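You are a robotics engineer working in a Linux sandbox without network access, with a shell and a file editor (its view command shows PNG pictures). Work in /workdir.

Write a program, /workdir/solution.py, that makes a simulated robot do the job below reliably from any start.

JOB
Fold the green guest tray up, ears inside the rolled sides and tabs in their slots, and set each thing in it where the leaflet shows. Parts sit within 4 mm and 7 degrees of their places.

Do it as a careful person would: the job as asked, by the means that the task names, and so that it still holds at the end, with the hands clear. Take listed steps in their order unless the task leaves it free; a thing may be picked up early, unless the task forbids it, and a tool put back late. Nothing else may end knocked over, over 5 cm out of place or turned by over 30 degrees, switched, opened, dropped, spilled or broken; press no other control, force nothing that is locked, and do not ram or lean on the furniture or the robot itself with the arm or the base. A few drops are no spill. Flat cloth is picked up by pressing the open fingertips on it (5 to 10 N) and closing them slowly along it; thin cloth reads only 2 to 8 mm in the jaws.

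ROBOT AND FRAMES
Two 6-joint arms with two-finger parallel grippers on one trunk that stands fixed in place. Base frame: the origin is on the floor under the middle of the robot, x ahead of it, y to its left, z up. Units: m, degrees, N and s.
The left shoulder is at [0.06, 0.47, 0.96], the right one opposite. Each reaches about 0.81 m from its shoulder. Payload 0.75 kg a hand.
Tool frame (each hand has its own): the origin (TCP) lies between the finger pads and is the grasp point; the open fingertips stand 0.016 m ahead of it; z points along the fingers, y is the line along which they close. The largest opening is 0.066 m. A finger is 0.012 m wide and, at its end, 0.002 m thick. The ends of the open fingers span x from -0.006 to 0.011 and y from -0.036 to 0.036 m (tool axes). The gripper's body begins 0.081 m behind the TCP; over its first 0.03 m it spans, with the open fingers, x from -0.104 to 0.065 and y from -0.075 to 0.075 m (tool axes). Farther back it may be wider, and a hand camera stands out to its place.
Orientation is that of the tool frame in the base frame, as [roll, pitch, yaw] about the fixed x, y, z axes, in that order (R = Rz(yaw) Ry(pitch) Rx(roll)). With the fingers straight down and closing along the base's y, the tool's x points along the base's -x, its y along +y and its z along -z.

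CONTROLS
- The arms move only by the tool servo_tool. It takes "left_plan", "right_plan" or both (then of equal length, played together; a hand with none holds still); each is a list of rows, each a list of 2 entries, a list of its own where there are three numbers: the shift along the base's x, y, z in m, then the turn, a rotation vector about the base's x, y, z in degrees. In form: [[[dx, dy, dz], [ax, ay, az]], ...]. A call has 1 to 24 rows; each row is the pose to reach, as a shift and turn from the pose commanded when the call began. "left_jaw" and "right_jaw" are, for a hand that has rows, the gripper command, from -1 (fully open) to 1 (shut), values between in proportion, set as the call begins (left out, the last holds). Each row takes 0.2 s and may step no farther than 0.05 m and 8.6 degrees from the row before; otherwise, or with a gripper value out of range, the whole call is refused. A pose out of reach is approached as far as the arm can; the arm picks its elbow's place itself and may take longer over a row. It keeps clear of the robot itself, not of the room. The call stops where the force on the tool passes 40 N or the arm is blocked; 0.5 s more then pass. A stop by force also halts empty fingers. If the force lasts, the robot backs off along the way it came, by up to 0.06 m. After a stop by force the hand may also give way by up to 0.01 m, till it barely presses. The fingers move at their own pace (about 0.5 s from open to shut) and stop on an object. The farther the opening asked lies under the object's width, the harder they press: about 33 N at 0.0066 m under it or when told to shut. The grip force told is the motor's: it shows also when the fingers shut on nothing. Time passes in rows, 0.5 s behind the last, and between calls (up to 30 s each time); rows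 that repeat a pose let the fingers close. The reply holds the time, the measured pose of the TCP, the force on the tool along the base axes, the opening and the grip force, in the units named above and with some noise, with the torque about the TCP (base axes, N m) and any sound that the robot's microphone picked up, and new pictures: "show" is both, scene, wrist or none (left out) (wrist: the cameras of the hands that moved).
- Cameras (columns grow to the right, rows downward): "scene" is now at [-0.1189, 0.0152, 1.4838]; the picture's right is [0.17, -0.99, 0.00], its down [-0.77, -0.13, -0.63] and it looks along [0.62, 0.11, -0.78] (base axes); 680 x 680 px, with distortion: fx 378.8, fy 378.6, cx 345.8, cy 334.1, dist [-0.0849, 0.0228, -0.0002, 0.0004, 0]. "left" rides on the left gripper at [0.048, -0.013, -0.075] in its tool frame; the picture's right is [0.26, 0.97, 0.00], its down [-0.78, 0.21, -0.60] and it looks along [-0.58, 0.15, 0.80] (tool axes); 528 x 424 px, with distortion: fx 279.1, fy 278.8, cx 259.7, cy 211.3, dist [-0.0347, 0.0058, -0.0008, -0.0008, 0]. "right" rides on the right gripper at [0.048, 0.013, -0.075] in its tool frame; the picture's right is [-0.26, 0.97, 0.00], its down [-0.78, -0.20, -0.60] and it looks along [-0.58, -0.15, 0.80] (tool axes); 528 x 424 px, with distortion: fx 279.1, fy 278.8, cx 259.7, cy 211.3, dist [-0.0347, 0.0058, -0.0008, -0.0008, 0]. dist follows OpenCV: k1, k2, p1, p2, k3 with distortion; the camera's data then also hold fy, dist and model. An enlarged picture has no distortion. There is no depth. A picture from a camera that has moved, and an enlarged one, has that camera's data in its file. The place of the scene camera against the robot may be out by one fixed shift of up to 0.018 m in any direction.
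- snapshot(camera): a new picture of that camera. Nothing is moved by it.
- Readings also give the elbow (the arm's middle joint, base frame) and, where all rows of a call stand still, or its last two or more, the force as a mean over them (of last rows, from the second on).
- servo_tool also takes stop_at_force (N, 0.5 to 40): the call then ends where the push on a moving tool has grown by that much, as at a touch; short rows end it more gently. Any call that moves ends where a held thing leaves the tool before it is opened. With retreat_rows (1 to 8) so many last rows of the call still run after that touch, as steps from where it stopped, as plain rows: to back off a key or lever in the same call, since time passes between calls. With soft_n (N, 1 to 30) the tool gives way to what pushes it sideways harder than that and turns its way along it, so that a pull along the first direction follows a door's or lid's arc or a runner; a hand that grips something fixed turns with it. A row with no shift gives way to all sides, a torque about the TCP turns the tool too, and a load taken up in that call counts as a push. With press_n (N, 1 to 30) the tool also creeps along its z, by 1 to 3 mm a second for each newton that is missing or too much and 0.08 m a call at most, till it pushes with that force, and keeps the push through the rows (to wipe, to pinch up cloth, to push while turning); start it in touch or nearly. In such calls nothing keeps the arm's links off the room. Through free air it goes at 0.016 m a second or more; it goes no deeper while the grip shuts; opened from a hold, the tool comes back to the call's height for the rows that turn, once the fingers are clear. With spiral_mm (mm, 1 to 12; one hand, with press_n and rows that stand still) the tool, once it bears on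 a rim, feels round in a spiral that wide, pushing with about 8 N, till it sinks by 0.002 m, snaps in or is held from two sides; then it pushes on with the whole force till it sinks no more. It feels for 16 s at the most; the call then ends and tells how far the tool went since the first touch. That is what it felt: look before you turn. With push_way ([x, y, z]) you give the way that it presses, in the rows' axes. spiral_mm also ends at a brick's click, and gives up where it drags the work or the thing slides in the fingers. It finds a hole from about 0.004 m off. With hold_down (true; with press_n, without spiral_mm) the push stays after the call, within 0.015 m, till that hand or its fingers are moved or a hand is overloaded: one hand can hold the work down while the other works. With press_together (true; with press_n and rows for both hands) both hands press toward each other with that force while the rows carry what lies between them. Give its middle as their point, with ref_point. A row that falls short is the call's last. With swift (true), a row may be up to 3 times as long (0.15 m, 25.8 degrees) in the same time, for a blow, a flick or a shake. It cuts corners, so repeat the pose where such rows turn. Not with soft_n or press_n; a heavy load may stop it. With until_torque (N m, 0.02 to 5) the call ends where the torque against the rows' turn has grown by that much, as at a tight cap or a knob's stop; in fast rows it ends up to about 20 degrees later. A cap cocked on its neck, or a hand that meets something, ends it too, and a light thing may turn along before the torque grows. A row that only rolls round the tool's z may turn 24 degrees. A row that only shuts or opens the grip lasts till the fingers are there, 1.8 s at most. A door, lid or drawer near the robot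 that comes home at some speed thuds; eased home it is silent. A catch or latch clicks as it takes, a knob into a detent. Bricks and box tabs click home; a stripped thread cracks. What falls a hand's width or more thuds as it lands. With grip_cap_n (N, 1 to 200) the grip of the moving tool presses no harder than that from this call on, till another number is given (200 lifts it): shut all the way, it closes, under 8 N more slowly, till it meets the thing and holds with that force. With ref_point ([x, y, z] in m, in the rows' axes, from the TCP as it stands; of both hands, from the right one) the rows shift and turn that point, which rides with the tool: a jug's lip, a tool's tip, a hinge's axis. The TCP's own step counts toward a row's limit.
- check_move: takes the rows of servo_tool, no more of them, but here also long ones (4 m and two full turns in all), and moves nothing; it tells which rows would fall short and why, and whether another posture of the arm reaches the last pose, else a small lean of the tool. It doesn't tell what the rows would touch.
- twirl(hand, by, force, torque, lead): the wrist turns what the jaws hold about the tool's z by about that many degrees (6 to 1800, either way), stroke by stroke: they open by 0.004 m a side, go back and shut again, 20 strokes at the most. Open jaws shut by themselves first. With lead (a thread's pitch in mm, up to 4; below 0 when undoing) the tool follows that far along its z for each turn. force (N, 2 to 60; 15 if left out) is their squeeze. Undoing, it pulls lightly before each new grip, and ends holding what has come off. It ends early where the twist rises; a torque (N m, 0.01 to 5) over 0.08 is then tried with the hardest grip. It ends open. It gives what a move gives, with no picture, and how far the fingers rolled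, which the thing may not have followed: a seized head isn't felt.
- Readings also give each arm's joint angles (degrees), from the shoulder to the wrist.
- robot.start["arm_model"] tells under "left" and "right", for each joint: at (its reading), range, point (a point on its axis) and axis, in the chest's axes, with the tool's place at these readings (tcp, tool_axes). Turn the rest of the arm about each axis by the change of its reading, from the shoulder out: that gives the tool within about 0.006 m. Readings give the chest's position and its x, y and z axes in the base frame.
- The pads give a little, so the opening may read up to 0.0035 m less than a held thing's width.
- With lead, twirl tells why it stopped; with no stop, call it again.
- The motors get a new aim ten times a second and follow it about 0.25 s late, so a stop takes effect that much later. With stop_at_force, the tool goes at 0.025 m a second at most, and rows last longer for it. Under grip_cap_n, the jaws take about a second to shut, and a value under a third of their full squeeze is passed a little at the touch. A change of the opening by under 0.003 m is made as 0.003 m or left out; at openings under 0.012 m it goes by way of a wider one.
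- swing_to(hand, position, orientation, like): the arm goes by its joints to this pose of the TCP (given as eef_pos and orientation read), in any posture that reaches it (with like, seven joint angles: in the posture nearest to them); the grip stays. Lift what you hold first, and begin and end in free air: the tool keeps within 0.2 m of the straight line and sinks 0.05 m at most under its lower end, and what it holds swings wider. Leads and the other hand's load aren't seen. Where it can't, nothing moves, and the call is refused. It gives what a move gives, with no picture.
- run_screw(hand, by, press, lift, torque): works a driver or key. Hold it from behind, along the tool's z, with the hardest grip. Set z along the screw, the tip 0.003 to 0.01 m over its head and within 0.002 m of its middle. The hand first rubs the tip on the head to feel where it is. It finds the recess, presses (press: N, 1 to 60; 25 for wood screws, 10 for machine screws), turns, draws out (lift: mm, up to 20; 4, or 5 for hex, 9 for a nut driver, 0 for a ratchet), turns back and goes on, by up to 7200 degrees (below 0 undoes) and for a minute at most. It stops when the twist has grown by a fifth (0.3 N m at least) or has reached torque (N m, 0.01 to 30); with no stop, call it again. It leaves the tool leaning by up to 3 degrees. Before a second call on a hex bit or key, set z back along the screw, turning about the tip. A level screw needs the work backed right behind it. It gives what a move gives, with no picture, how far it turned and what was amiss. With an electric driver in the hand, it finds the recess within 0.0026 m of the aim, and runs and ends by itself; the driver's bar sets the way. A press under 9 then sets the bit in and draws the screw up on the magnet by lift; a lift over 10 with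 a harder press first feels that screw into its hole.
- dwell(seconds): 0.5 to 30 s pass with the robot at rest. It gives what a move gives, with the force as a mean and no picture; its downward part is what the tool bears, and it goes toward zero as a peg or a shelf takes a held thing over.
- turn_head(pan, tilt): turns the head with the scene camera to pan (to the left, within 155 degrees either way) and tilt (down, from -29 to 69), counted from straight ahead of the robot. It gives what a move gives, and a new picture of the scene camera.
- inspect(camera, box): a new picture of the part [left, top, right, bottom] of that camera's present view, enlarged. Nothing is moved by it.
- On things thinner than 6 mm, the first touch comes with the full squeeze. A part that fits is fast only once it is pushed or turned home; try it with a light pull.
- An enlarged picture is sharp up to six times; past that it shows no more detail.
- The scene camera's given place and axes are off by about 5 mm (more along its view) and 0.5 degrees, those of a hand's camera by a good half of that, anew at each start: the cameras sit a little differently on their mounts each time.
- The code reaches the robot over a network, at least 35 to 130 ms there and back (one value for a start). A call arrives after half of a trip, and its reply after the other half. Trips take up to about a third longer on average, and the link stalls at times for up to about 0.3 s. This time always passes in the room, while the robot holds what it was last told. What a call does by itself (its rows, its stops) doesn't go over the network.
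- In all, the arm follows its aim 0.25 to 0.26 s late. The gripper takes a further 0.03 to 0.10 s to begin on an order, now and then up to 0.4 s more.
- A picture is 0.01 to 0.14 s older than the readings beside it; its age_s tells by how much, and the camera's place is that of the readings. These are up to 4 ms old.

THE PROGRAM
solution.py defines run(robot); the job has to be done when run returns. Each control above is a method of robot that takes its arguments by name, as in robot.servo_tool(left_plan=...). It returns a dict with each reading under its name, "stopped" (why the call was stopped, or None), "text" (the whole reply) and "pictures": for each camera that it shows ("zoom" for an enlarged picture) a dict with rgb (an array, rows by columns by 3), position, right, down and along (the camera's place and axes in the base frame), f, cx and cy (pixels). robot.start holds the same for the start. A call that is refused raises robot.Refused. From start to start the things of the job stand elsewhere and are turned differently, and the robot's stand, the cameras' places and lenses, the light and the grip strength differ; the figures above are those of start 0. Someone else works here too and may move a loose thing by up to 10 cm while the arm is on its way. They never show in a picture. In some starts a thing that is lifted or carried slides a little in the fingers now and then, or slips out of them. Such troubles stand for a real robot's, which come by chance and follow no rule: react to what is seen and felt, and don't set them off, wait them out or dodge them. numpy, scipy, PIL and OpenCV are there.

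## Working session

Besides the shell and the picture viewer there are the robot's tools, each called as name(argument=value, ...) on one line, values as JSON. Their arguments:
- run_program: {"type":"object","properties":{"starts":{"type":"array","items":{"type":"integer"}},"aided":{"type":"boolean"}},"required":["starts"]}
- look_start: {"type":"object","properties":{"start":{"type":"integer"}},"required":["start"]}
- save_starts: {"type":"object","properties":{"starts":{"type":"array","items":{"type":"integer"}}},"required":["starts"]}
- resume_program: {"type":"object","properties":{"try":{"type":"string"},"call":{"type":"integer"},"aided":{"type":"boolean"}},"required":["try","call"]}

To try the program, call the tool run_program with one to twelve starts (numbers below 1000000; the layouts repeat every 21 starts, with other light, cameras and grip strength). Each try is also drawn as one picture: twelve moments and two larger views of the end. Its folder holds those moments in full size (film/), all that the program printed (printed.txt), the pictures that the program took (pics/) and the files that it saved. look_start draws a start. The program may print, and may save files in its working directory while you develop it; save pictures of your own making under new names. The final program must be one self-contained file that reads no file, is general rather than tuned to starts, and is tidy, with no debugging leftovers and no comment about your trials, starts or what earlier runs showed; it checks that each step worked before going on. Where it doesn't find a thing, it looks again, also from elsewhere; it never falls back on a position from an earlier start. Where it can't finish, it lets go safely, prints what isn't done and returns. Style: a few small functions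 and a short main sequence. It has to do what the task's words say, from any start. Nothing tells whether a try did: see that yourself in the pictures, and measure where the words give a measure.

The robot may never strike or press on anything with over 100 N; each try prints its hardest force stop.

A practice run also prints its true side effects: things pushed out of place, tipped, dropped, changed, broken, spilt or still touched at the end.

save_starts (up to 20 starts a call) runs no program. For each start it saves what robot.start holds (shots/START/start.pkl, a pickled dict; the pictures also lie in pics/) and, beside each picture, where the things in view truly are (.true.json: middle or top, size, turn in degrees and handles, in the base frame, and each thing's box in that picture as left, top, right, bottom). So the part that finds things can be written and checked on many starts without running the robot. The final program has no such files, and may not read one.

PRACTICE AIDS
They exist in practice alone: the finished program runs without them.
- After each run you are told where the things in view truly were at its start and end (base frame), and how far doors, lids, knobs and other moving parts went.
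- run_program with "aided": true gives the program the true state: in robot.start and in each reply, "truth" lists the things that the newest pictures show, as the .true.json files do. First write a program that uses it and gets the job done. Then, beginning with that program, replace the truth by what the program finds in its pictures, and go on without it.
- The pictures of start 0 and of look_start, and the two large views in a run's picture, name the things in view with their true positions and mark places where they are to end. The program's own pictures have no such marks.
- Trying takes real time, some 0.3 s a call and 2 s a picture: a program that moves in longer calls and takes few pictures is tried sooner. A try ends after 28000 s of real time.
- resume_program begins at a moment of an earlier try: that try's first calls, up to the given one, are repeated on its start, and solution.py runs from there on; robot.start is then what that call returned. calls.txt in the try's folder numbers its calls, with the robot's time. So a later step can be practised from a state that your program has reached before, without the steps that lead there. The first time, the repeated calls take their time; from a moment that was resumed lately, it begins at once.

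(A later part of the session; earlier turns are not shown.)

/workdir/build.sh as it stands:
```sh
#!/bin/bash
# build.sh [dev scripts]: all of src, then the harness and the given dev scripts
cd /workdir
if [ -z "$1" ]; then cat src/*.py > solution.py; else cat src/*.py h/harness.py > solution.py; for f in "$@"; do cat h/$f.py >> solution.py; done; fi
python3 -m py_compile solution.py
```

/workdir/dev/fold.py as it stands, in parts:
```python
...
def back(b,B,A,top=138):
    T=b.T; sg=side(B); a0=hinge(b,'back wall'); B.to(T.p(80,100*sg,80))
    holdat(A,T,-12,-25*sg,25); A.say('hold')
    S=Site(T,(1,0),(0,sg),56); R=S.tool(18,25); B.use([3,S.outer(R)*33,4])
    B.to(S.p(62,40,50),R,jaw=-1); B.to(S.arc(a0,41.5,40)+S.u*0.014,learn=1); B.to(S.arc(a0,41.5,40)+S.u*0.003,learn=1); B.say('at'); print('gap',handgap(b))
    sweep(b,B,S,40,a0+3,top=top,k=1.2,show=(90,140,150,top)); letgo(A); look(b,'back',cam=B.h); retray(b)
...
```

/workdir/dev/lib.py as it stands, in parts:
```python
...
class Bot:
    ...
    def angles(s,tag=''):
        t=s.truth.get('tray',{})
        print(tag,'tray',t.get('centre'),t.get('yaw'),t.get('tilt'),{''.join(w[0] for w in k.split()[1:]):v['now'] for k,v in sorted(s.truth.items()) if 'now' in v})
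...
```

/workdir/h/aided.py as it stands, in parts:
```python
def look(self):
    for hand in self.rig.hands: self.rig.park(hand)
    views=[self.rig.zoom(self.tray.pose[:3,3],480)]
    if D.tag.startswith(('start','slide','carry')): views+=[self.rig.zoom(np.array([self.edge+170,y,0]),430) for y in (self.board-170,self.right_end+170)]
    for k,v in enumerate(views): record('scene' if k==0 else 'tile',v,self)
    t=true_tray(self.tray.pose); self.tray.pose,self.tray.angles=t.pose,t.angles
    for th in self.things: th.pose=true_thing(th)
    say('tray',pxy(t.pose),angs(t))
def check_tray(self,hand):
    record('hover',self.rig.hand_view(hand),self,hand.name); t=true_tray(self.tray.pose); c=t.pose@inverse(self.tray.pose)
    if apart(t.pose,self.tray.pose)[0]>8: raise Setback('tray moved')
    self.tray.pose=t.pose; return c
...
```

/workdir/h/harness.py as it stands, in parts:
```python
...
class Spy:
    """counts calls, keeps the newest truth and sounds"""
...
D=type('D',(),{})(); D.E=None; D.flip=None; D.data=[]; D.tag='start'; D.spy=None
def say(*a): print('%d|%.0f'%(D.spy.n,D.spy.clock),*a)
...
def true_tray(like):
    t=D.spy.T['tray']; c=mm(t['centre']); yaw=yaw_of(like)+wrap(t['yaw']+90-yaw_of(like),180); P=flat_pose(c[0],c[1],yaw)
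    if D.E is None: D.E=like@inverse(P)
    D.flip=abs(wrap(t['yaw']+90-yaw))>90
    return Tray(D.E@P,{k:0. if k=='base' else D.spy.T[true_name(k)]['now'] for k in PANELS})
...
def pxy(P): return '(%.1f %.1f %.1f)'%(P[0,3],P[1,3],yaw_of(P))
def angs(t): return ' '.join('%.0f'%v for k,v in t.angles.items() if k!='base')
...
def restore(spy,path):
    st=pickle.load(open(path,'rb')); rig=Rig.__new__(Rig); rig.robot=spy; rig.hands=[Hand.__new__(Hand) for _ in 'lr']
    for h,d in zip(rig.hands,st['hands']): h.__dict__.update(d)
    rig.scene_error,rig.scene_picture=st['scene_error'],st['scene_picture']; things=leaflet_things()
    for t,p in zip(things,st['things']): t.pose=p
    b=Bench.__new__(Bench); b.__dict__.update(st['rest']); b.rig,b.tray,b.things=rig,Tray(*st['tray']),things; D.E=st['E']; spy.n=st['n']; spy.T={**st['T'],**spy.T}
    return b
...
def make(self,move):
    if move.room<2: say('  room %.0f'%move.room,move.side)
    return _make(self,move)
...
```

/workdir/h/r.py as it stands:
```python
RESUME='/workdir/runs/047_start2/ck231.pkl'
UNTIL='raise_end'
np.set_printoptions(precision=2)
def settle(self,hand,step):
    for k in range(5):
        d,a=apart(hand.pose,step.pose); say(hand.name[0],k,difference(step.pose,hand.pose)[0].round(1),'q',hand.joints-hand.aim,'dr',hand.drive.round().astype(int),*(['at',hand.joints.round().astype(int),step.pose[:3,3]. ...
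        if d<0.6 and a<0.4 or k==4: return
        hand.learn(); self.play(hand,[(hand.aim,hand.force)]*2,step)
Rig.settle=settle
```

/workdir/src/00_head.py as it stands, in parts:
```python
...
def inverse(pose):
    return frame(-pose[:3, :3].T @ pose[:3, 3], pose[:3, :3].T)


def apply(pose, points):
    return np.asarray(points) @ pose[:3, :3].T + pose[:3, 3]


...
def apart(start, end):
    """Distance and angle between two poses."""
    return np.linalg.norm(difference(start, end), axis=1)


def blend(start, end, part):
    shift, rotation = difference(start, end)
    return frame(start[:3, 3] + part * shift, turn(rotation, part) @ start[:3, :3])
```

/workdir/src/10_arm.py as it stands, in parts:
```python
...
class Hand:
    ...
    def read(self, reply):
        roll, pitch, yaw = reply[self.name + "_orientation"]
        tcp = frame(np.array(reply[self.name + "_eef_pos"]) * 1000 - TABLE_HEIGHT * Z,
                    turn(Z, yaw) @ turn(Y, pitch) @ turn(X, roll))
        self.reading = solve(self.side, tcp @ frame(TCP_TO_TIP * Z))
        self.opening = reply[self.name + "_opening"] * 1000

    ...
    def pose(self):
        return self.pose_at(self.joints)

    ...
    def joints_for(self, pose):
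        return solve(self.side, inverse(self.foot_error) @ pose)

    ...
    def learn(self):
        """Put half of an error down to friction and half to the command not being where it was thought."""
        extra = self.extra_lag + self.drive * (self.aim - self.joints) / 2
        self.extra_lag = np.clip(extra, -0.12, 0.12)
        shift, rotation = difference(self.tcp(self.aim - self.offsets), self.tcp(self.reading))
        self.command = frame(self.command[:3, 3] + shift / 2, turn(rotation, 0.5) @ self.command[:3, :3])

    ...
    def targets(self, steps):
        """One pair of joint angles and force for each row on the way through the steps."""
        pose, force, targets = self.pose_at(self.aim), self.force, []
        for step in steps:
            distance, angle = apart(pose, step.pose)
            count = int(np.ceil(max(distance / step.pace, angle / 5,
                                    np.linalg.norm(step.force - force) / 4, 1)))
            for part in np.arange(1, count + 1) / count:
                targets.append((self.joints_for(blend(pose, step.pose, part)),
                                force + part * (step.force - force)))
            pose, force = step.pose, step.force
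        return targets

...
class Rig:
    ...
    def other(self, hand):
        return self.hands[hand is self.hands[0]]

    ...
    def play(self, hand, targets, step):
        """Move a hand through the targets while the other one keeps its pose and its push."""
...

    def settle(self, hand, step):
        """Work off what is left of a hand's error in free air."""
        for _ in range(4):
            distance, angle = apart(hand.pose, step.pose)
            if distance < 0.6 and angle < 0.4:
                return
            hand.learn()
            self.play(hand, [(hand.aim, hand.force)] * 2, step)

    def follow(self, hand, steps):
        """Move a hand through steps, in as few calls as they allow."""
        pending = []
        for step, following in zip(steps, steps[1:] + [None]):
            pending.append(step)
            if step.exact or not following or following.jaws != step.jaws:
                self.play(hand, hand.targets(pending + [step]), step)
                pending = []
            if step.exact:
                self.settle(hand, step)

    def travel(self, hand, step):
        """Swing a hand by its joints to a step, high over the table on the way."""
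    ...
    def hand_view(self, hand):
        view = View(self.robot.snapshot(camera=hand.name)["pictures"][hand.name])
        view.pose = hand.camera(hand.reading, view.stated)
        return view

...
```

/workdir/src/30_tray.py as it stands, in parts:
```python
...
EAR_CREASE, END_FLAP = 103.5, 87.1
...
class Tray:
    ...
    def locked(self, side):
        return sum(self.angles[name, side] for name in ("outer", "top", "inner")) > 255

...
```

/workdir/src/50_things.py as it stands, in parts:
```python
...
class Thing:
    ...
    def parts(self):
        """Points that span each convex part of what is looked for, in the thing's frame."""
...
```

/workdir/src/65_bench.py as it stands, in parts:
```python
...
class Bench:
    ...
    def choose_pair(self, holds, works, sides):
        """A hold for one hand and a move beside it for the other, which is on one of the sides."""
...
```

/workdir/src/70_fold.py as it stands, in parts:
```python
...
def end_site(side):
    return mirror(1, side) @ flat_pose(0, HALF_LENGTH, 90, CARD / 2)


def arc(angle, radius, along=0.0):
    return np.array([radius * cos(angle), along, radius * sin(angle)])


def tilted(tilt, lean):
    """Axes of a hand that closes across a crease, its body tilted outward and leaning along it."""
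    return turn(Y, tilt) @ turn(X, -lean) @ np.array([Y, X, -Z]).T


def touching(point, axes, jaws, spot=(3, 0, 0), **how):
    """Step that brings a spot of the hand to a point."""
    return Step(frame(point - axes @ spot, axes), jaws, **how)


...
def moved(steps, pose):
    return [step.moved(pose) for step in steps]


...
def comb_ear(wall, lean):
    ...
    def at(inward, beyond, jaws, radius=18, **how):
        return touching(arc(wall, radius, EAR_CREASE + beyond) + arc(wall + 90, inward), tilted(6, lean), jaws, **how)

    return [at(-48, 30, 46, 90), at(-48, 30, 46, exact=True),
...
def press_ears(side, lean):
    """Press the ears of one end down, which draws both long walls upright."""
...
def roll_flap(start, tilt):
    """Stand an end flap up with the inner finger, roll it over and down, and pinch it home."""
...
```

```bash
cd /workdir && head -c 9000 runs/049_start2/printed.txt
```

```text
231|0 edge 352 board 277 place (418.5 0.0 0.0) E (2.1 -3.8 0.6) flip None
231|0 > fold_ear -1 -1
234|454 l 0 [-3.5  3.2 -5.5] q [0.02 0.36 0.37 0.04 0.27 0.02] dr [ 0  1  0 -1 -1  1] at [-44  54  76 -30  35  64] [411.  45.  12.]
235|455 l 1 [-1.3  0.6 -3. ] q [ 0.05  0.35 -0.03 -0.4   0.16  0.5 ] dr [ 0 -1 -1 -1 -1  0]
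236|456 l 2 [ 0.  -0.4 -0.5] q [ 0.03  0.1  -0.   -0.38 -0.11  0.5 ] dr [-1 -1  1  1 -1 -1]
237|457 l 3 [-0.1  0.4  0.4] q [-0.1  -0.09 -0.05  0.77  0.12 -0.84] dr [ 0 -1  0  1  1 -1]
238|458 l 4 [-0.8  0.3 -1.6] q [-0.09  0.09  0.15  0.06 -0.2  -0.3 ] dr [ 1  1  1 -1 -1  1]
242|466 r 0 [-2.7 -1.5  0.3] q [ 0.   -0.24  0.32  0.57  0.4  -0.47] dr [-1  1 -1  1 -1 -1] at [ 50  39 104  11  25 -54] [ 318. -136.    2.]
243|467 r 1 [0.  0.1 0.4] q [ 0.02 -0.06 -0.01 -0.07  0.05 -0.15] dr [ 0  1 -1 -1 -1  1]
251|489 tray (415.1 1.2 4.6) 70 70 86 83 84 -1 0 -0 0 0 -0 -0
251|489 > fold_ear 1 -1
254|496 l 0 [-0.7  0.  -3.5] q [-0.1   0.47 -0.23  0.26  0.02 -0.4 ] dr [ 0  1  0 -1 -1  1] at [-44  55  75 -29  35  63] [412.  44.  12.]
255|497 l 1 [-0.5  0.2 -3. ] q [ 0.06  0.39 -0.08 -0.42 -0.    0.44] dr [ 1 -1  1 -1  0  1]
256|498 l 2 [-1.2 -0.8  0.3] q [-0.16 -0.1   0.17 -0.08 -0.16  0.15] dr [-1 -1  1  1  0 -1]
257|499 l 3 [0.3 0.9 0.4] q [ 0.09 -0.15  0.26 -0.14 -0.17  0.08] dr [ 1  1 -1  1  1 -1]
258|500 l 4 [ 0.4  1.1 -0. ] q [ 0.09 -0.1   0.2   0.01 -0.12 -0.05] dr [-1  1 -1  1  1 -1]
263|510 r 0 [0.8 0.  4.1] q [ 0.04 -0.78  0.7  -0.17 -0.46  0.06] dr [ 1  0  1  1 -1 -1] at [ 29  72  38  22  68 -72] [ 533. -120.    2.]
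264|511 r 1 [1.2 1.1 4.2] q [-0.07 -0.58  0.44  0.39 -0.42 -0.12] dr [-1  1 -1  1  1 -1]
265|512 r 2 [1.5 1.1 4.1] q [-0.06 -0.61  0.52  0.36 -0.55 -0.12] dr [ 1  1 -1 -1  1  1]
266|513 r 3 [1.8 1.1 4.1] q [-0.05 -0.05 -0.68  0.11  0.49  0.29] dr [ 1  1 -1 -1  1  1]
267|514 r 4 [1.8 1.  3.9] q [-0.02 -0.06 -0.65 -0.02  0.44  0.29] dr [ 1  1  1 -1 -1 -1]
275|536 tray (415.1 2.2 4.6) 70 66 85 83 84 84 0 -0 0 0 -0 -0
275|536 > crease_end 1
278|543 l 0 [ 0.  -1.5  0. ] q [-0.08  0.24 -0.46 -0.    0.18  0.02] dr [ 1  1 -1  1 -1 -1] at [-67  57  59  22  58   8] [343.  -7.  45.]
279|544 l 1 [ 1.  -1.9 -0.2] q [ 0.05  0.19 -0.31 -0.03 -0.26  0.11] dr [ 1 -1  1  0 -1  0]
280|545 l 2 [0.2 0.3 0.9] q [ 0.08 -0.25  0.27 -0.09 -0.22  0.2 ] dr [-1 -1  1  0  1 -1]
281|546 l 3 [-0.1  2.5  0.5] q [ 0.02 -0.11  0.14  0.12  0.52 -0.25] dr [-1  1 -1  1  1 -1]
282|547 l 4 [-0.8  0.7 -0.9] q [-0.05  0.04  0.09 -0.01  0.11 -0.19] dr [ 0  1 -1 -1 -1  1]
283|549 l 0 [-0.9  1.  -0.8] q [ 0.03 -0.01  0.11 -0.29  0.13  0.1 ] dr [ 1  1 -1  1 -1  0] at [-66  60  59  23  56   8] [352.  -6.  21.]
284|550 l 1 [ 0.9 -0.6  0.5] q [ 0.04 -0.03 -0.01  0.1  -0.19  0.22] dr [ 0  0 -1  1 -1 -1]
285|550 l 2 [-0.6 -1.   0.7] q [-0.14 -0.02 -0.08  0.13  0.05 -0.33] dr [-1  0  0 -1  1 -1]
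286|552 l 3 [-1.4 -0.4 -0.3] q [-0.06  0.02 -0.05 -0.34  0.09  0.02] dr [ 1  0  1 -1 -1  1]
287|553 l 4 [ 0.6  0.  -0.3] q [-0.04 -0.04  0.24  0.42 -0.34 -0.31] dr [ 1  0  1  1 -1  0]
294|575 tray (417.1 2.2 4.6) 70 66 85 83 83 83 18 1 0 1 -0 -0
294|575 > raise_end 1
297|582 r 0 [ -4.   -2.8 -11.1] q [ 0.27  1.17  0.24 -0.44 -0.15  0.12] dr [-1  1 -1 -1 -1  1] at [ 58  42  93 -17  24 -25] [350. -61.  45.]
298|583 r 1 [-1.1 -0.6 -5.6] q [ 0.04  0.71 -0.09  0.08 -0.12  0.36] dr [-1 -1 -1  1  1 -1]
299|584 r 2 [ 0.   0.1 -0.4] q [-0.04  0.02  0.11  0.09 -0.29  0.18] dr [-1 -1  1 -1  1 -1]
300|586 r 0 [-1.4 -0.6 -2.6] q [ 0.06  0.25  0.06  0.27 -0.01  0.05] dr [-1  1 -1 -1 -1  1] at [ 57  45  91 -18  22 -25] [358. -55.  22.]
301|586 r 1 [-0.4  0.1 -0.6] q [ 0.04  0.07  0.02 -0.03 -0.05 -0.27] dr [-1 -1 -1 -1  0 -1]
302|588 r 2 [-0.9 -0.1 -0.2] q [ 0.06  0.02 -0.07  0.32  0.28 -0.12] dr [-1 -1  0  0  1  1]
303|588 r 3 [ 2.  -0.4  0.4] q [-0.17 -0.01  0.05 -0.5  -0.3   0.21] dr [-1  0  1 -1 -1  1]
304|590 r 4 [-0.4  0.8  0.1] q [ 0.03 -0.01  0.04  0.19 -0.23  0.09] dr [ 1  0 -1  1  1 -1]
308|598 l 0 [1.2 1.4 0.3] q [ 0.24  0.02 -0.19  0.55  0.28 -0.28] dr [-1  1  0 -1 -1  1] at [-30  41 100 -52  31   8] [405. 164.  30.]
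309|599 l 1 [-0.1 -0.8 -0.1] q [-0.15  0.06 -0.17  0.39  0.01 -0.31] dr [-1  0  1 -1 -1  1]
310|600 l 2 [-0.6  0.6 -0.7] q [ 0.01 -0.    0.21 -0.24 -0.15  0.18] dr [ 1 -1  1 -1  0  1]
311|601 l 3 [-0.3  0.3 -0. ] q [-0.03 -0.09  0.17 -0.09 -0.18  0.01] dr [ 0  0 -1  1  1 -1]
318|620 tray (421.1 2.3 5.6) 70 66 86 83 84 83 37 1 1 1 -0 -0
```

```bash
cd /workdir && cat dev/fold.py | head -250; wc dev/*
```

```text
EZ=np.array([0,0,1.])
def cs(a): return np.cos(np.radians(a)),np.sin(np.radians(a))
def side(a): return 1 if a.h=='left' else -1
def tool(u,tilt,w,lean):
    (c,s),(cl,sl)=cs(tilt),cs(lean); z0=-c*EZ-s*u; z=cl*z0-sl*w; x=cl*w+sl*z0
    return np.column_stack([x,np.cross(z,x),z])
class Site:
    """u outward from a crease, w along it"""
    def __init__(s,T,u,w,d): s.u,s.w=T.R@np.array([*u,0.]),T.R@np.array([*w,0.]); s.o=T.c+s.u*d/1000+EZ*0.0008
    def p(s,u,w,z): return s.o+(s.u*u+s.w*w+EZ*z)/1000
    def arc(s,a,r,w): c,n=cs(a); return s.p(r*c,w,r*n)
    def tool(s,tilt,lean): return tool(s.u,tilt,s.w,lean)
    def outer(s,R): return np.sign(R[:,1]@s.u)
    def normal(s,a): c,n=cs(a); return -n*s.u+c*EZ
def spring(a,k): return k*(a-max(0,0.57*(a-12.5)))
def holdat(a,T,x,y,lean=30,f=10,top=0,lx=0):
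    a.use([8,0,16]); R=tool(T.R[:,0],lx,T.R[:,1]*side(a),lean)
    a.to(T.p(x,y,70),R,jaw=1)
    for z in (20,10,6): a.to(T.p(x,y,z+top),learn=1)
    a.to(T.p(x,y,1.6),step=0.003,f=[0,0,-3]); a.push([0,0,-f])
def letgo(a,z=70):
    a.push([0,0,0]); a.to(a.tip+EZ*z/1000)
def sweep(b,a,S,w,a0,top=138,k=2.0,show=False):
    o=S.outer(a.R)
    for g in [x for x in (10,20,30,40,50,60,75,90,105,120,130,140,150) if a0<x<top]+[top]:
        r=np.interp(g,[45,75],[41.5,32]); a.use([3,o*33,np.interp(g,[50,75],[4,16])])
        a.f=S.normal(g+np.interp(g,[30,60],[30,0]))*(spring(g,k)/r+np.interp(g,[30,60],[1,0]))
        a.to(S.arc(g,r,w),step=0.005)
        if show and g in show: a.say(g); look(b,cam=a.h)
    a.f=np.zeros(3)
    a.play(a.line([(S.arc(g,32,w),None) for g in (120,100,80,60,50)]+[(S.p(35,w,60),None)],0.01))
def front(b,B,A):
    T=b.T; sg=side(B); B.to(T.p(-80,100*sg,80))
    holdat(A,T,25,-15*sg,35)
    S=Site(T,(-1,0),(0,sg),56); R=S.tool(20,25); B.use([3,S.outer(R)*33,4])
    B.to(S.p(62,30,40),R,jaw=-1); B.to(S.p(55,30,0),learn=1); B.to(S.p(44,30,0),learn=1)
    sweep(b,B,S,30,0,show=(138,)); letgo(A); look(b,'front',cam=B.h); retray(b)
def pinch(a,S,ang,w,lean=25,r=22,tilt=None):
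    R=S.tool(90-ang if tilt is None else tilt,lean); a.use([3,0,16]); p=S.arc(ang,r,w)
    a.to(p-R[:,2]*0.06,R,jaw=0.1); a.to(p-R[:,2]*0.025,learn=1); a.to(p,learn=1); a.play([(p,R)]*4,jaw=1,grip_cap_n=200)
def unpinch(a):
    a.f=np.zeros(3); a.play([(a.tip,a.R)]*2,jaw=0.1); a.to(a.tip-a.R[:,2]*0.05)
def swung(pose,c,axis,a,turn=None):
    p,R=pose; return c+rv(axis,a)@(p-c), rv(axis,a if turn is None else turn)@R
def precrease_back(b,B,A,top=55):
    T=b.T; sg=side(B); B.to(T.p(60,120*sg,110)); ang=hinge(b,'front wall')
    F=Site(T,(-1,0),(0,-sg),56); pinch(A,F,ang,40); look(b,'pinched',cam=B.h)
    holdat(B,T,76,50*sg,25,f=7,lx=20); B.say('held'); print('gap',handgap(b))
    g=(A.tip,A.R); c=T.p(56,0,0.8); ax=T.R[:,1]
    path=lambda angs:[swung(g,c,ax,a,max(a-8,0)) for a in angs]
    A.play(path(np.arange(2,31,2))); A.say(30); look(b,'30',cam=B.h)
    A.play(path(np.arange(32,top+1,2))); A.say(top); B.say(); look(b,'top',cam=B.h); look(b); print('gap',handgap(b))
    A.play(path(np.arange(top,15,-3))); letgo(B,40)
    A.play(path(np.arange(15,-1,-3))); look(b,'down',cam=B.h); unpinch(A); look(b,'free',cam=B.h); retray(b)
def back(b,B,A,top=138):
    T=b.T; sg=side(B); a0=hinge(b,'back wall'); B.to(T.p(80,100*sg,80))
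    holdat(A,T,-12,-25*sg,25); A.say('hold')
    S=Site(T,(1,0),(0,sg),56); R=S.tool(18,25); B.use([3,S.outer(R)*33,4])
    B.to(S.p(62,40,50),R,jaw=-1); B.to(S.arc(a0,41.5,40)+S.u*0.014,learn=1); B.to(S.arc(a0,41.5,40)+S.u*0.003,learn=1); B.say('at'); print('gap',handgap(b))
    sweep(b,B,S,40,a0+3,top=top,k=1.2,show=(90,140,150,top)); letgo(A); look(b,'back',cam=B.h); retray(b)
def ear(b,B,fx,gap=12,lean=12,show=0):
    T=b.T; sg=side(B); al=hinge(b,'front wall' if fx<0 else 'back wall'); S=Site(T,(fx,0),(0,sg),56)
    P=lambda n,v,h=18:S.arc(al,h,103.5+v)+S.normal(al)*n/1000
    R=S.tool(6,lean); B.use([3,0,16]); L=lambda t:show and look(b,t,cam=B.h)
    B.to(P(-25-23,30,80),R,jaw=1-46/33); B.to(P(-25-23,30),learn=1)
    B.play(B.line([(P(n-23,v),None) for n,v in ((8,30),(24,19),(31,0))],0.006)); L('90')
    B.play(B.line([(P(15,-10),None),(P(15,-24),None)],0.004),jaw=1-36/33); L('in')
    for op in (24,gap):
        B.to(P(op/2-1,-24),jaw=1-op/33,step=0.01)
    L('shut'); B.say()
    B.to(P(gap/2-1,-20,75),step=0.01); look(b,'free',cam=B.h)
def precrease_end(b,B,top=62,lean=8,w=0,slide=40):
    T=b.T; sg=side(B); F=Site(T,(-1,0),(0,sg),56); pinch(B,F,hinge(b,'front wall'),w,lean=lean)
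    g=(B.tip,B.R); c=T.p(0,105*sg,0.8); ax=-sg*T.R[:,0]
    def path(angs):
        out=[]
        for a in angs:
            p,R=swung(g,c,ax,a); out.append((p-sg*T.R[:,1]*slide/1000*(1-cs(a)[0])/(1-cs(top)[0]),R))
        return out
    B.f=np.array([0,0,-1.]); B.play(path(np.arange(2,31,2))); look(b,'30'); B.say()
    B.play(path(np.arange(32,top+1,2))); look(b,'top'); B.say()
    B.f=np.zeros(3); B.play(path(np.r_[np.arange(top,0,-3),0])); unpinch(B); look(b,'free'); retray(b)
def raise_end(b,B,w=0,top=115):
    T=b.T; sg=side(B); S=Site(T,(0,sg),(-1,0),105); a0=hinge(b,('left' if sg>0 else 'right')+' outer wall')
    R=S.tool(22,0); B.use([3,S.outer(R)*33,16]); e=88*np.array(cs(a0))
    B.to(S.p(e[0]+6,w,e[1]+40),R,jaw=-1); B.to(S.p(e[0]+3,w,e[1]-14),learn=1); B.say(); print('gap',handgap(b))
    B.to(S.p(45,w,28),step=0.005); look(b,'45',cam=B.h)
    B.to(S.arc(60,33,w),step=0.005); look(b,'60',cam=B.h)
    B.play(B.line([(S.arc(a,33,w),None) for a in range(70,top+1,5)],0.005)); look(b,'top',cam=B.h); B.say(); print('gap',handgap(b))
    B.to(S.arc(45,36,w),step=0.008); B.to(B.tip+B.R[:,2]*-0.07); look(b,'free',cam=B.h)
def roll_end(b,B,w=0):
    T=b.T; sg=side(B); S=Site(T,(0,sg),(-1,0),105); a0=hinge(b,('left' if sg>0 else 'right')+' outer wall')
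    R=S.tool(18,0); o=S.outer(R); op=34; B.use([3,-o*op/2,16])
    B.to(S.arc(a0-14,120,w),R,jaw=1-op/33); B.to(S.arc(a0-12,76,w),learn=1)
    B.play(B.line([(S.arc(a,76,w),None) for a in np.linspace(a0-5,85,5)],0.006))
    Q=lambda g,r=27:S.p(-2-r*cs(g)[1],w,44+r*cs(g)[0])
    for g in range(15,121,15): B.to(Q(g),S.tool(18*max(0,1-g/80),0),step=0.004); look(b,g,cam=B.h)
    B.say()
    B.use([3,0,16])
    for c,z,op in ((-6,25,22),(-3.5,20,12)):
        B.to(S.p(c,w,z),step=0.003); r=B.jaws(op); print(r['stopped']); look(b,op,cam=B.h)
    B.say(); return S
def press_ears(b,A,f=6):
    T=b.T; sg=side(A); S=Site(T,(-1,0),(0,sg),0); R=S.tool(0,6); A.use([2.5,0,16])
    A.to(S.p(0,104,80),R,jaw=1-44/33); A.to(S.p(0,104,52),learn=1); A.to(S.p(0,104,44),learn=1)
    A.to(S.p(0,104,37),f=[0,0,-1],step=0.002)
    for op,z in ((36,33),(28,29),(22,26)):
        A.to(S.p(0,104,z),f=[0,0,-f*(44-op)/22],step=0.002,jaw=1-op/33)
    A.say(); look(b,'ears')
def lock(b,B,S,w=0):
    r=B.jaws(0,4); print([l for l in r['text'].split('\n') if 'sound' in l or 'click' in l]); look(b,'shut',cam=B.h)
    B.to(S.p(-2.5,w,15),f=[0,0,-5],step=0.002); look(b,'down',cam=B.h); B.say()
    B.push([0,0,0]); B.jaws(30); B.to(B.tip+EZ*0.08); look(b,'free',cam=B.h)
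def upright(b,A,w=55,ang=93,f=4):
    T=b.T; F=Site(T,(-1,0),(0,side(A)),56); a0=hinge(b,'front wall'); pinch(A,F,a0,w,lean=22)
    A.f=np.array([0,0,-f]); A.play([(F.arc(a,22,w),F.tool(90-a,22)) for a in np.linspace(a0,ang,6)]); A.say('upright')
def roll2(b,B,w=0,zb=6,show=1):
    T=b.T; sg=side(B); S=Site(T,(0,sg),(-1,0),105); a0=hinge(b,('left' if sg>0 else 'right')+' outer wall')
    R=S.tool(18,0); o=S.outer(R); op=42; B.use([3,-o*op/2,16]); L=lambda t:show and look(b,t,cam=B.h)
    B.to(S.arc(a0-14,120,w),R,jaw=1-op/33); B.to(S.arc(a0-12,76,w),learn=1)
    B.play(B.line([(S.arc(a,76,w),None) for a in np.linspace(a0-5,85,5)],0.006))
    Q=lambda g,r=27:S.p(-2-r*cs(g)[1],w,44+r*cs(g)[0])
    B.play(B.line([(Q(g),S.tool(18*max(0,1-g/80),0)) for g in range(15,121,15)],0.006)); L(120); B.say()
    B.use([3,0,16])
    for c,z,op in ((-5,22,36),(-6,zb,32)):
        B.to(S.p(c,w,z),step=0.003,jaw=1-op/33); L(z); B.say()
    for c,op in ((-5,22),(-3,12),(-2.5,0)):
        B.to(S.p(c,w,zb),step=0.003); r=B.jaws(op,4); print(r['stopped'],[l for l in r['text'].split('\n') if 'sound' in l or 'click' in l]); 
        if r['stopped']: B.sync()
        L(op); B.say()
    B.jaws(24); B.sync(); B.to(B.tip+EZ*0.08); L('free')
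   22    46  1001 dev/e1.py
   12    30   656 dev/e10.py
   17    33   917 dev/e11.py
   14    39   696 dev/e12.py
   24    66  1302 dev/e13.py
   18    62  1017 dev/e14.py
    6     8   125 dev/e15.py
    5     7   148 dev/e16.py
    8    17   321 dev/e17.py
    8    15   311 dev/e18.py
    7    14   261 dev/e19.py
   21    41   825 dev/e2.py
   14    31   565 dev/e20.py
    5    14   252 dev/e21.py
   14    35   646 dev/e22.py
   26    82  1452 dev/e23.py
   25    83  1556 dev/e24.py
    9    26   510 dev/e25.py
   19    58  1097 dev/e3.py
   21    52  1095 dev/e4.py
   14    44   739 dev/e5.py
   17    44   900 dev/e6.py
   15    45   888 dev/e7.py
   12    34   631 dev/e8.py
   18    50   947 dev/e9.py
  131   493  8229 dev/fold.py
   28    94  1421 dev/kin.py
  204   690 11951 dev/lib.py
   10    38   599 dev/mont.py
   16    55  1066 dev/plot.py
   43   124  2785 dev/vis.py
  803  2470 44909 total
```

```bash
cd /workdir && python3 - <<'E'
import re
p='src/10_arm.py'; s=open(p).read()
old=s[s.index("            for part in np.arange(1, count + 1) / count:"):s.index("            pose, force = step.pose, step.force")]
new='''            parts = np.arange(1, count + 1) / count
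            for part in np.r_[parts[:-1], 1 - np.array([0.45, 0.18, 0.06, 0]) / count] if step.exact else parts:
                targets.append((self.joints_for(blend(pose, step.pose, part)),
                                force + part * (step.force - force)))
'''
s=s.replace(old,new)
old=s[s.index("    def settle("):s.index("    def follow(")]
new='''    def settle(self, hand, step):
        """Work off what is left of a hand's error, unless something holds the hand back."""
        for _ in range(4):
            before = hand.pose
            if (apart(before, step.pose) < [1, 0.6]).all():
                return
            hand.learn()
            self.play(hand, [(hand.aim, hand.force)] * 2, step)

'''
s=s.replace(old,new)
open(p,'w').write(s)
p='src/70_fold.py'; s=open(p).read()
s=s.replace('''        return touching(arc(wall, radius, EAR_CREASE + beyond) + arc(wall + 90, inward), tilted(6, lean), jaws, **how)
''','''        point = arc(wall, radius, EAR_CREASE + beyond) + arc(wall + 90, inward)
        return touching(np.maximum(point, [-99, 0, 10]), tilted(6, lean), jaws, **how)
''')
open(p,'w').write(s)
E
cat > h/trace.py <<'E'
def film(b,side,steps,site,cams=('zoom',)):
    """make the steps one by one, with truth and a picture after each"""
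    hand=b.hand(side); P=b.tray.pose@site; ims=[]
    for k,st in enumerate(moved(steps,b.tray.pose)):
        b.rig.follow(hand,[st]); v=b.rig.hand_view(hand); t=true_tray(b.tray.pose)
        loc=apply(inverse(P),hand.pose[:3,3]); want=apply(inverse(P),st.pose[:3,3])
        say(k,'want',want,'is',loc,'j %.0f/%.0f'%(st.jaws,hand.opening),'tray',pxy(inverse(b.tray.pose)@t.pose),'tilt',D.spy.T['tray'].get('tilt'),angs(t))
        im=v.rgb.astype(np.uint8).copy(); cv2.putText(im,str(k),(4,30),0,1,(255,255,0),2); ims.append(im)
        if 'other' in cams:
            ims.append(b.rig.hand_view(b.rig.other(hand)).rgb.astype(np.uint8))
    return ims
def sheet(ims,name,c=6,k=0.6):
    ims=[cv2.resize(i,None,fx=k,fy=k,interpolation=cv2.INTER_AREA) for i in ims]; h,w=ims[0].shape[:2]; o=np.zeros((h*((len(ims)+c-1)//c),w*c,3),np.uint8)
    for n,i in enumerate(ims): o[n//c*h:n//c*h+h,n%c*w:n%c*w+w]=i
    cv2.imwrite(name+'.png',o[:,:,::-1])
E
cat > h/x2.py <<'E'
def run(robot):
    D.spy=spy=Spy(robot); b=restore(spy,RESUME); b.look(); side=[s for s in (1,-1) if not b.tray.locked(s)][0]
    start=b.tray.angles['outer',side]
    hold,work=b.choose_pair(lambda side:[press_ears(side,lean) for lean in (6,14,22,30)],lambda side:(moved(roll_flap(start,tilt),end_site(side)) for tilt in (18,10)),[side])
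    b.make(hold); b.rig.travel(b.hand(side),work.steps[0].moved(b.tray.pose)); b.check_tray(b.hand(side))
    sheet(film(b,side,work.steps,end_site(side)),'roll')
E
echo "RESUME='/workdir/runs/047_start5/ck418.pkl'" > h/r.py; ./build.sh aided r trace x2; tail -25 runs/047_start5/printed.txt; tail -22 runs/047_start8/printed.txt
```

```text
271|522 tray (385.1 -26.3 -2.0) 71 70 86 83 85 -0 0 -0 -0 1 -0 -0
271|522 > fold_ear 1 -1
294|566 tray (385.1 -25.3 -2.0) 71 68 86 83 85 85 0 -0 -0 0 -0 -0
294|566 > crease_end 1
314|606 tray (389.1 -25.3 -2.0) 71 68 86 83 84 85 19 1 0 1 -0 -0
314|606 > raise_end 1
338|650 tray (394.1 -26.3 -1.0) 71 67 86 83 85 85 39 1 1 1 0 -0
338|650 > crease_end -1
349|681 tray (399.1 -21.3 -1.0) 71 67 86 83 85 84 39 1 1 21 1 0
349|681 > shift
367|710 tray (387.1 -26.3 -0.0) 71 67 86 83 85 84 39 1 1 21 1 0
367|710 > raise_end -1
391|754 tray (388.1 -27.3 -0.0) 71 67 86 83 85 84 39 1 1 18 -0 -0
391|754 > raise_end -1
418|801 tray (391.1 -23.3 -0.0) 71 67 86 83 85 85 38 1 1 36 -4 -4
418|801 > roll_end 1
448|862 tray (398.1 -28.3 -0.0) 71 71 86 83 85 85 50 54 55 31 -4 -4
448|862 > shift
462|886 tray (387.1 -25.3 -0.0) 71 71 86 83 85 85 50 54 55 31 -4 -4
462|886 > roll_end 1
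484|921 STOP stopped in row 1 (left hand): the force on the tool passed i
484|921 SETBACK stopped in row 1 (left hand): the force on the tool passed its limit at 40 N (the readings are from after the stop); the commanded pose is now the measured one
489|934 tray (391.1 -34.3 -1.0) 71 70 84 83 84 85 39 66 14 30 -4 -4
489|934 > raise_end -1
514|979 tray (394.1 -37.3 -0.0) 71 70 86 83 84 85 39 66 14 39 -4 -4
310|600 > raise_end 1
337|647 tray (389.7 -20.7 -0.2) 74 65 82 83 85 86 14 1 1 1 0 0
337|647 > raise_end 1
363|693 tray (389.7 -21.7 -0.2) 74 65 82 83 86 86 40 1 1 0 0 0
363|693 > crease_end -1
378|728 tray (390.7 -20.7 -0.2) 74 65 82 83 86 85 39 1 1 18 1 0
378|728 > raise_end -1
403|773 tray (394.7 -22.7 -0.2) 74 65 82 83 86 86 38 1 1 39 1 1
403|773 > shift
424|805 tray (383.7 -14.6 -0.2) 74 65 82 83 86 86 38 1 1 39 1 1
424|805 > roll_end 1
456|868 tray (390.7 -19.7 -0.2) 74 66 82 83 86 86 51 53 54 29 1 1
456|868 > raise_end -1
478|910 tray (392.7 -16.7 -1.2) 74 66 82 83 86 86 50 53 54 41 1 1
478|910 > roll_end 1
507|970 tray (395.7 -29.7 -1.2) 74 66 82 83 86 86 8 59 43 21 1 1
507|970 > shift
526|999 tray (383.7 -13.6 -0.2) 74 66 82 83 86 86 8 59 43 21 1 1
526|999 > crease_end 1
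541|1035 tray (385.7 -18.6 -0.2) 74 65 82 83 85 86 16 58 42 21 1 1
541|1035 > raise_end 1
565|1079 tray (387.7 -17.7 -1.2) 74 65 82 83 85 86 7 46 33 21 1 1
```

resume_program(try="047_start5", call=418, aided=true)

```text
start 5: the program ran to its end; ended at 862 s after 69 calls; force stops 0; side effects: guest right front ear is still touched; guest right back ear is still touched; guest left inner is still touched; picture: runs/050_start5/film.png
truly, at the start (base frame, m): green guest tray middle [0.437, -0.02, 0.741], turned -96.0 degrees; mouthwash middle [0.483, -0.284, 0.776], turned -2.0 degrees; hand lotion middle [0.592, 0.191, 0.776], turned -15.0 degrees; guest soap middle [0.354, 0.185, 0.751], turned 102.0 degrees; cotton pad box middle [0.395, -0.269, 0.752], turned -104.0 degrees; lip balm tin middle [0.437, 0.229, 0.75], turned -98.0 degrees; green guest tray right front ear middle [0.349, -0.139, 0.741], turned to 0.0 degrees (shut 90.0, open 0.0); green guest tray left front ear middle [0.375, 0.114, 0.741], turned to -0.0 degrees (shut 90.0, open 0.0); green guest tray right wall top middle [0.422, -0.169, 0.741], turned to -0.0 degrees (shut 90.0, open 0.0); green guest tray right outer wall middle [0.424, -0.146, 0.741], turned to 0.0 degrees (shut 90.0, open 0.0); green guest tray right inner wall middle [0.42, -0.192, 0.741], turned to -0.0 degrees (shut 90.0, open 0.0); green guest tray front wall middle [0.36, -0.012, 0.741], turned to -0.0 degrees (shut 90.0, open 0.0); green guest tray left outer wall middle [0.45, 0.106, 0.741], turned to 0.0 degrees (shut 90.0, open 0.0); green guest tray left wall top middle [0.452, 0.13, 0.741], turned to -0.0 degrees (shut 90.0, open 0.0); green guest tray left inner wall middle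 [0.455, 0.152, 0.741], turned to -0.0 degrees (shut 90.0, open 0.0); green guest tray right back ear middle [0.499, -0.154, 0.741], turned to 0.0 degrees (shut 90.0, open 0.0)
truly, at the end (base frame, m): green guest tray middle [0.385, -0.011, 0.785], turned -90.0 degrees; mouthwash middle [0.483, -0.284, 0.776], turned -2.0 degrees; hand lotion middle [0.592, 0.191, 0.776], turned -15.0 degrees; guest soap middle [0.35, 0.217, 0.751], turned 102.0 degrees; cotton pad box middle [0.395, -0.269, 0.752], turned -104.0 degrees; lip balm tin middle [0.437, 0.229, 0.75], turned -98.0 degrees; green guest tray left outer wall middle [0.385, 0.076, 0.849], turned to 88.4 degrees (shut 90.0, open 0.0); green guest tray left inner wall middle [0.385, 0.066, 0.847], turned to 88.1 degrees (shut 90.0, open 0.0); green guest tray left wall top middle [0.385, 0.065, 0.868], turned to 76.3 degrees (shut 90.0, open 0.0); green guest tray left front ear middle [0.352, 0.074, 0.848], turned to 89.3 degrees (shut 90.0, open 0.0); green guest tray left back ear middle [0.419, 0.073, 0.849], turned to 89.3 degrees (shut 90.0, open 0.0); green guest tray right outer wall middle [0.385, -0.129, 0.741], turned to 25.8 degrees (shut 90.0, open 0.0); green guest tray right front ear middle [0.351, -0.119, 0.759], turned to 77.1 degrees (shut 90.0, open 0.0); green guest tray right back ear middle [0.42, -0.12, 0.759], turned to 74.1 degrees (shut 90.0, open 0.0); green guest tray right wall top middle [0.385, -0.152, 0.742], turned to -0.4 degrees (shut 90.0, open 0.0); green guest tray right inner wall middle [0.385, -0.175, 0.741], turned to -1.5 degrees (shut 90.0, open 0.0)
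truly, parts that move: green guest tray right front ear turns from 90 (shut) to 0 (open) degrees: 0 at the start, -1 to 145.7 on the way, 77.1 at the end; green guest tray left front ear turns from 90 (shut) to 0 (open) degrees: -0 at the start, -1 to 147.1 on the way, 89.3 at the end; green guest tray right wall top turns from 90 (shut) to 0 (open) degrees: -0 at the start, -3.8 to 1.6 on the way, -0.4 at the end; green guest tray right outer wall turns from 90 (shut) to 0 (open) degrees: 0 at the start, 0 to 68.8 on the way, 25.8 at the end; green guest tray right inner wall turns from 90 (shut) to 0 (open) degrees: -0 at the start, -4.4 to 0.5 on the way, -1.5 at the end; green guest tray front wall turns from 90 (shut) to 0 (open) degrees: -0 at the start, -0 to 132.1 on the way, 87.2 at the end; green guest tray left outer wall turns from 90 (shut) to 0 (open) degrees: 0 at the start, 0 to 90.7 on the way, 88.4 at the end; green guest tray left wall top turns from 90 (shut) to 0 (open) degrees: -0 at the start, -0 to 100.7 on the way, 76.3 at the end
(2.0 -1.0 -1.0) tilt 0 87 85 86 82 85 83 60 2 2 27 -4 -4
450|836 5 want [58.8 -3.  58.8] is [50.8  0.  60.2] j 42/42 tray (2.0 -1.0 -1.0) tilt 0 87 85 87 82 86 83 69 3 3 27 -4 -4
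452|837 6 want [43.3 -3.  65.8] is [36.7  0.1 64.1] j 42/42 tray (2.0 -1.0 -1.0) tilt 0 87 85 88 81 88 83 78 4 4 27 -4 -4
454|839 7 want [26.6 -3.  69.2] is [20.6  0.1 67.9] j 42/42 tray (2.0 -1.0 -1.0) tilt 0 87 85 89 81 89 83 88 5 4 27 -4 -4
456|840 8 want [11.3 -3.  64.8] is [ 6.3  0.4 63.2] j 42/42 tray (2.0 -0.0 -1.0) tilt 0 87 85 90 81 90 83 91 22 13 27 -4 -4
458|842 9 want [ 5.1 -3.  63.3] is [-0.1  0.1 61.2] j 42/42 tray (3.0 -0.1 -1.0) tilt 0 87 85 90 81 91 83 91 36 13 27 -4 -4
460|843 10 want [-0.3 -3.  60.2] is [-4.6 -0.3 59.1] j 42/42 tray (3.0 -0.1 -1.0) tilt 0 87 85 90 81 91 82 91 46 12 27 -4 -4
462|844 11 want [-4.4 -3.  55.9] is [-10.7  -0.7  55. ] j 42/42 tray (3.0 -0.1 -1.0) tilt 0 87 85 90 81 90 82 91 59 11 27 -4 -4
464|845 12 want [-7.1 -3.  50.6] is [-13.7  -0.8  50.1] j 42/42 tray (3.0 -0.1 -1.0) tilt 0 87 85 90 81 90 82 91 70 10 27 -4 -4
466|847 13 want [-8. -3. 44.] is [-14.9  -0.5  43.3] j 42/42 tray (3.0 -0.1 -1.0) tilt 0 87 85 90 81 90 82 91 81 10 27 -4 -4
468|848 14 want [-7.1 -3.  37. ] is [-12.5  -0.3  36.7] j 42/42 tray (3.0 -0.1 -1.0) tilt 0 87 85 89 81 89 82 88 94 10 27 -4 -4
470|849 15 want [-4.4 -3.  30.5] is [-10.4  -0.3  29. ] j 42/42 tray (3.0 -0.1 -1.0) tilt 0 87 85 89 80 89 82 88 99 19 27 -4 -4
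472|851 16 want [-5. -3. 22.] is [-9.7  0.8 19.3] j 36/36 tray (3.0 -0.1 -1.0) tilt 0 87 85 89 79 89 81 89 101 34 25 -4 -4
474|853 17 want [-6. -3.  6.] is [-13.2   0.8   5.8] j 32/32 tray (3.0 0.9 -1.0) tilt 0 87 85 89 79 89 81 89 100 41 24 -4 -4
476|854 18 want [-5. -3.  6.] is [-9.9 -1.3  5.8] j 22/21 tray (4.0 -2.1 -2.0) tilt 0 87 85 89 82 89 83 89 101 59 27 -4 -4
477|856 STOP stopped in row 2 (left hand): the held thing left the tool; 
479|857 19 want [-3. -3.  6.] is [-5.8 -0.6  6.1] j 12/11 tray (4.0 -2.1 -1.0) tilt 0 87 85 89 82 89 84 89 78 95 27 -4 -4
481|858 20 want [-2.5 -3.   6. ] is [-4.2 -1.3  5.3] j 0/5 tray (3.9 -3.1 -1.0) tilt 0 87 85 90 82 90 84 90 73 107 27 -4 -4
483|859 21 want [-2.5 -3.   6. ] is [-4.2 -1.4  5.4] j 0/5 tray (3.9 -3.1 -1.0) tilt 0 87 85 90 82 90 84 90 73 107 27 -4 -4
485|860 22 want [-2.5 -3.   6. ] is [-3.4 -2.1  4.8] j 24/24 tray (3.9 -3.1 -1.0) tilt 0 87 85 89 82 89 84 89 75 93 27 -4 -4
487|862 23 want [-2.5 -3.  96. ] is [-4.6  0.  94.3] j 24/25 tray (-0.8 12.0 -1.0) tilt 25 87 85 89 77 89 74 88 76 88 26 -0 -2
```

View /workdir/runs/050_start5/roll.png

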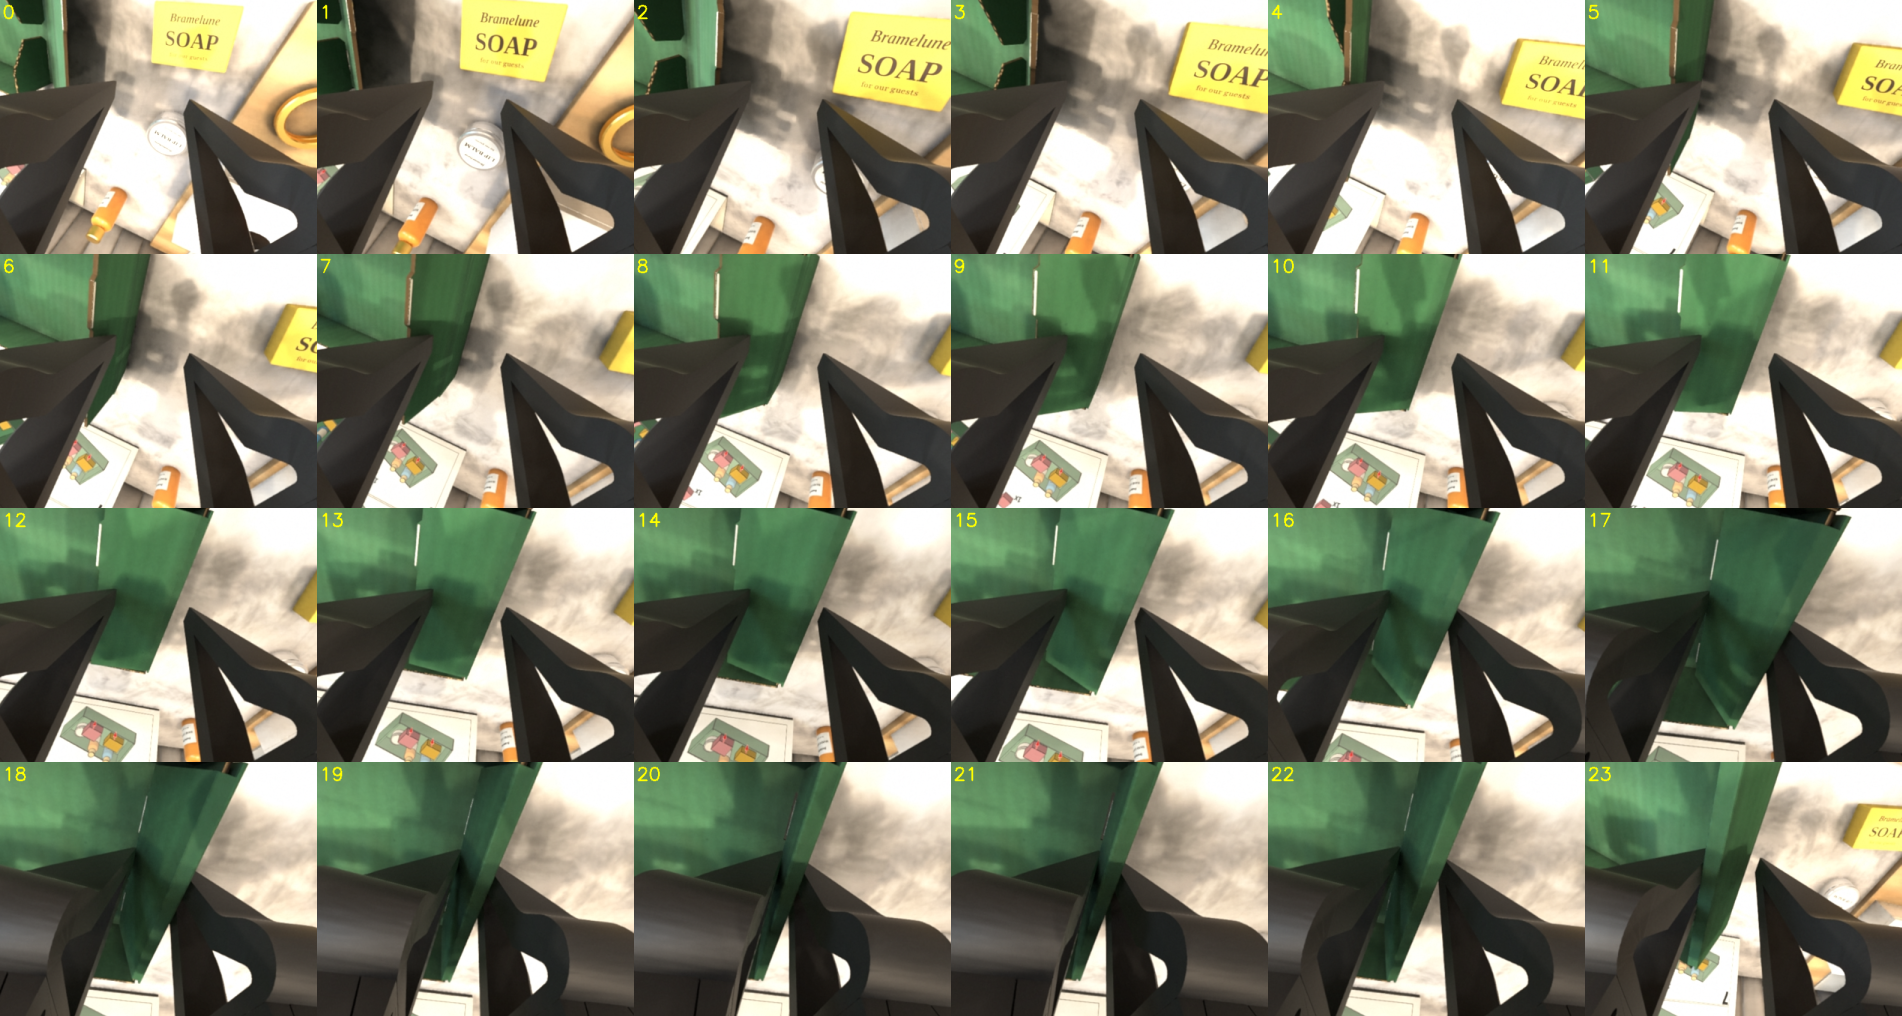

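```bash
cd /workdir && head -12 runs/050_start5/printed.txt; ls runs/050_start5 runs/050_start5/pics | head -60
```

```text
421|0 tray (391.1 -23.3 -0.0) 71 67 86 83 85 85 38 1 1 36 -4 -4
436|824 0 want [129.2  -3.   63.3] is [130.   -3.1  62.5] j 42/42 tray (0.0 0.0 0.0) tilt 0 87 85 86 81 85 82 38 1 1 27 -4 -4
438|825 1 want [129.2  -3.   43.3] is [129.4  -2.8  42.7] j 42/42 tray (0.0 0.0 0.0) tilt 0 87 85 86 81 85 82 38 1 1 27 -4 -4
444|832 2 want [88.  -3.  27.4] is [90.5 -5.8 28.5] j 42/41 tray (2.0 -1.0 -1.0) tilt 0 87 85 86 82 85 83 40 1 1 27 -4 -4
446|833 3 want [83.3 -3.  35.5] is [79.5 -5.2 39.3] j 42/42 tray (2.0 -1.0 -1.0) tilt 0 87 85 86 82 85 83 50 2 1 27 -4 -4
448|834 4 want [72.4 -3.  48.5] is [64.9  1.  49.1] j 42/42 tray (2.0 -1.0 -1.0) tilt 0 87 85 86 82 85 83 60 2 2 27 -4 -4
450|836 5 want [58.8 -3.  58.8] is [50.8  0.  60.2] j 42/42 tray (2.0 -1.0 -1.0) tilt 0 87 85 87 82 86 83 69 3 3 27 -4 -4
452|837 6 want [43.3 -3.  65.8] is [36.7  0.1 64.1] j 42/42 tray (2.0 -1.0 -1.0) tilt 0 87 85 88 81 88 83 78 4 4 27 -4 -4
454|839 7 want [26.6 -3.  69.2] is [20.6  0.1 67.9] j 42/42 tray (2.0 -1.0 -1.0) tilt 0 87 85 89 81 89 83 88 5 4 27 -4 -4
456|840 8 want [11.3 -3.  64.8] is [ 6.3  0.4 63.2] j 42/42 tray (2.0 -0.0 -1.0) tilt 0 87 85 90 81 90 83 91 22 13 27 -4 -4
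458|842 9 want [ 5.1 -3.  63.3] is [-0.1  0.1 61.2] j 42/42 tray (3.0 -0.1 -1.0) tilt 0 87 85 90 81 91 83 91 36 13 27 -4 -4
460|843 10 want [-0.3 -3.  60.2] is [-4.6 -0.3 59.1] j 42/42 tray (3.0 -0.1 -1.0) tilt 0 87 85 90 81 91 82 91 46 12 27 -4 -4
runs/050_start5:
calls.txt
film
film.png
pics
printed.txt
roll.png
solution.py

runs/050_start5/pics:
467_zoom.json
467_zoom.png
468_zoom.json
468_zoom.png
469_zoom.json
469_zoom.png
470_zoom.json
470_zoom.png
472_right.json
472_right.png
484_left.json
484_left.png
486_left.json
486_left.png
488_left.json
488_left.png
494_left.json
494_left.png
496_left.json
496_left.png
498_left.json
498_left.png
500_left.json
500_left.png
502_left.json
502_left.png
504_left.json
504_left.png
506_left.json
506_left.png
508_left.json
508_left.png
510_left.json
510_left.png
512_left.json
512_left.png
514_left.json
514_left.png
516_left.json
516_left.png
518_left.json
518_left.png
520_left.json
520_left.png
522_left.json
522_left.png
524_left.json
524_left.png
526_left.json
526_left.png
```

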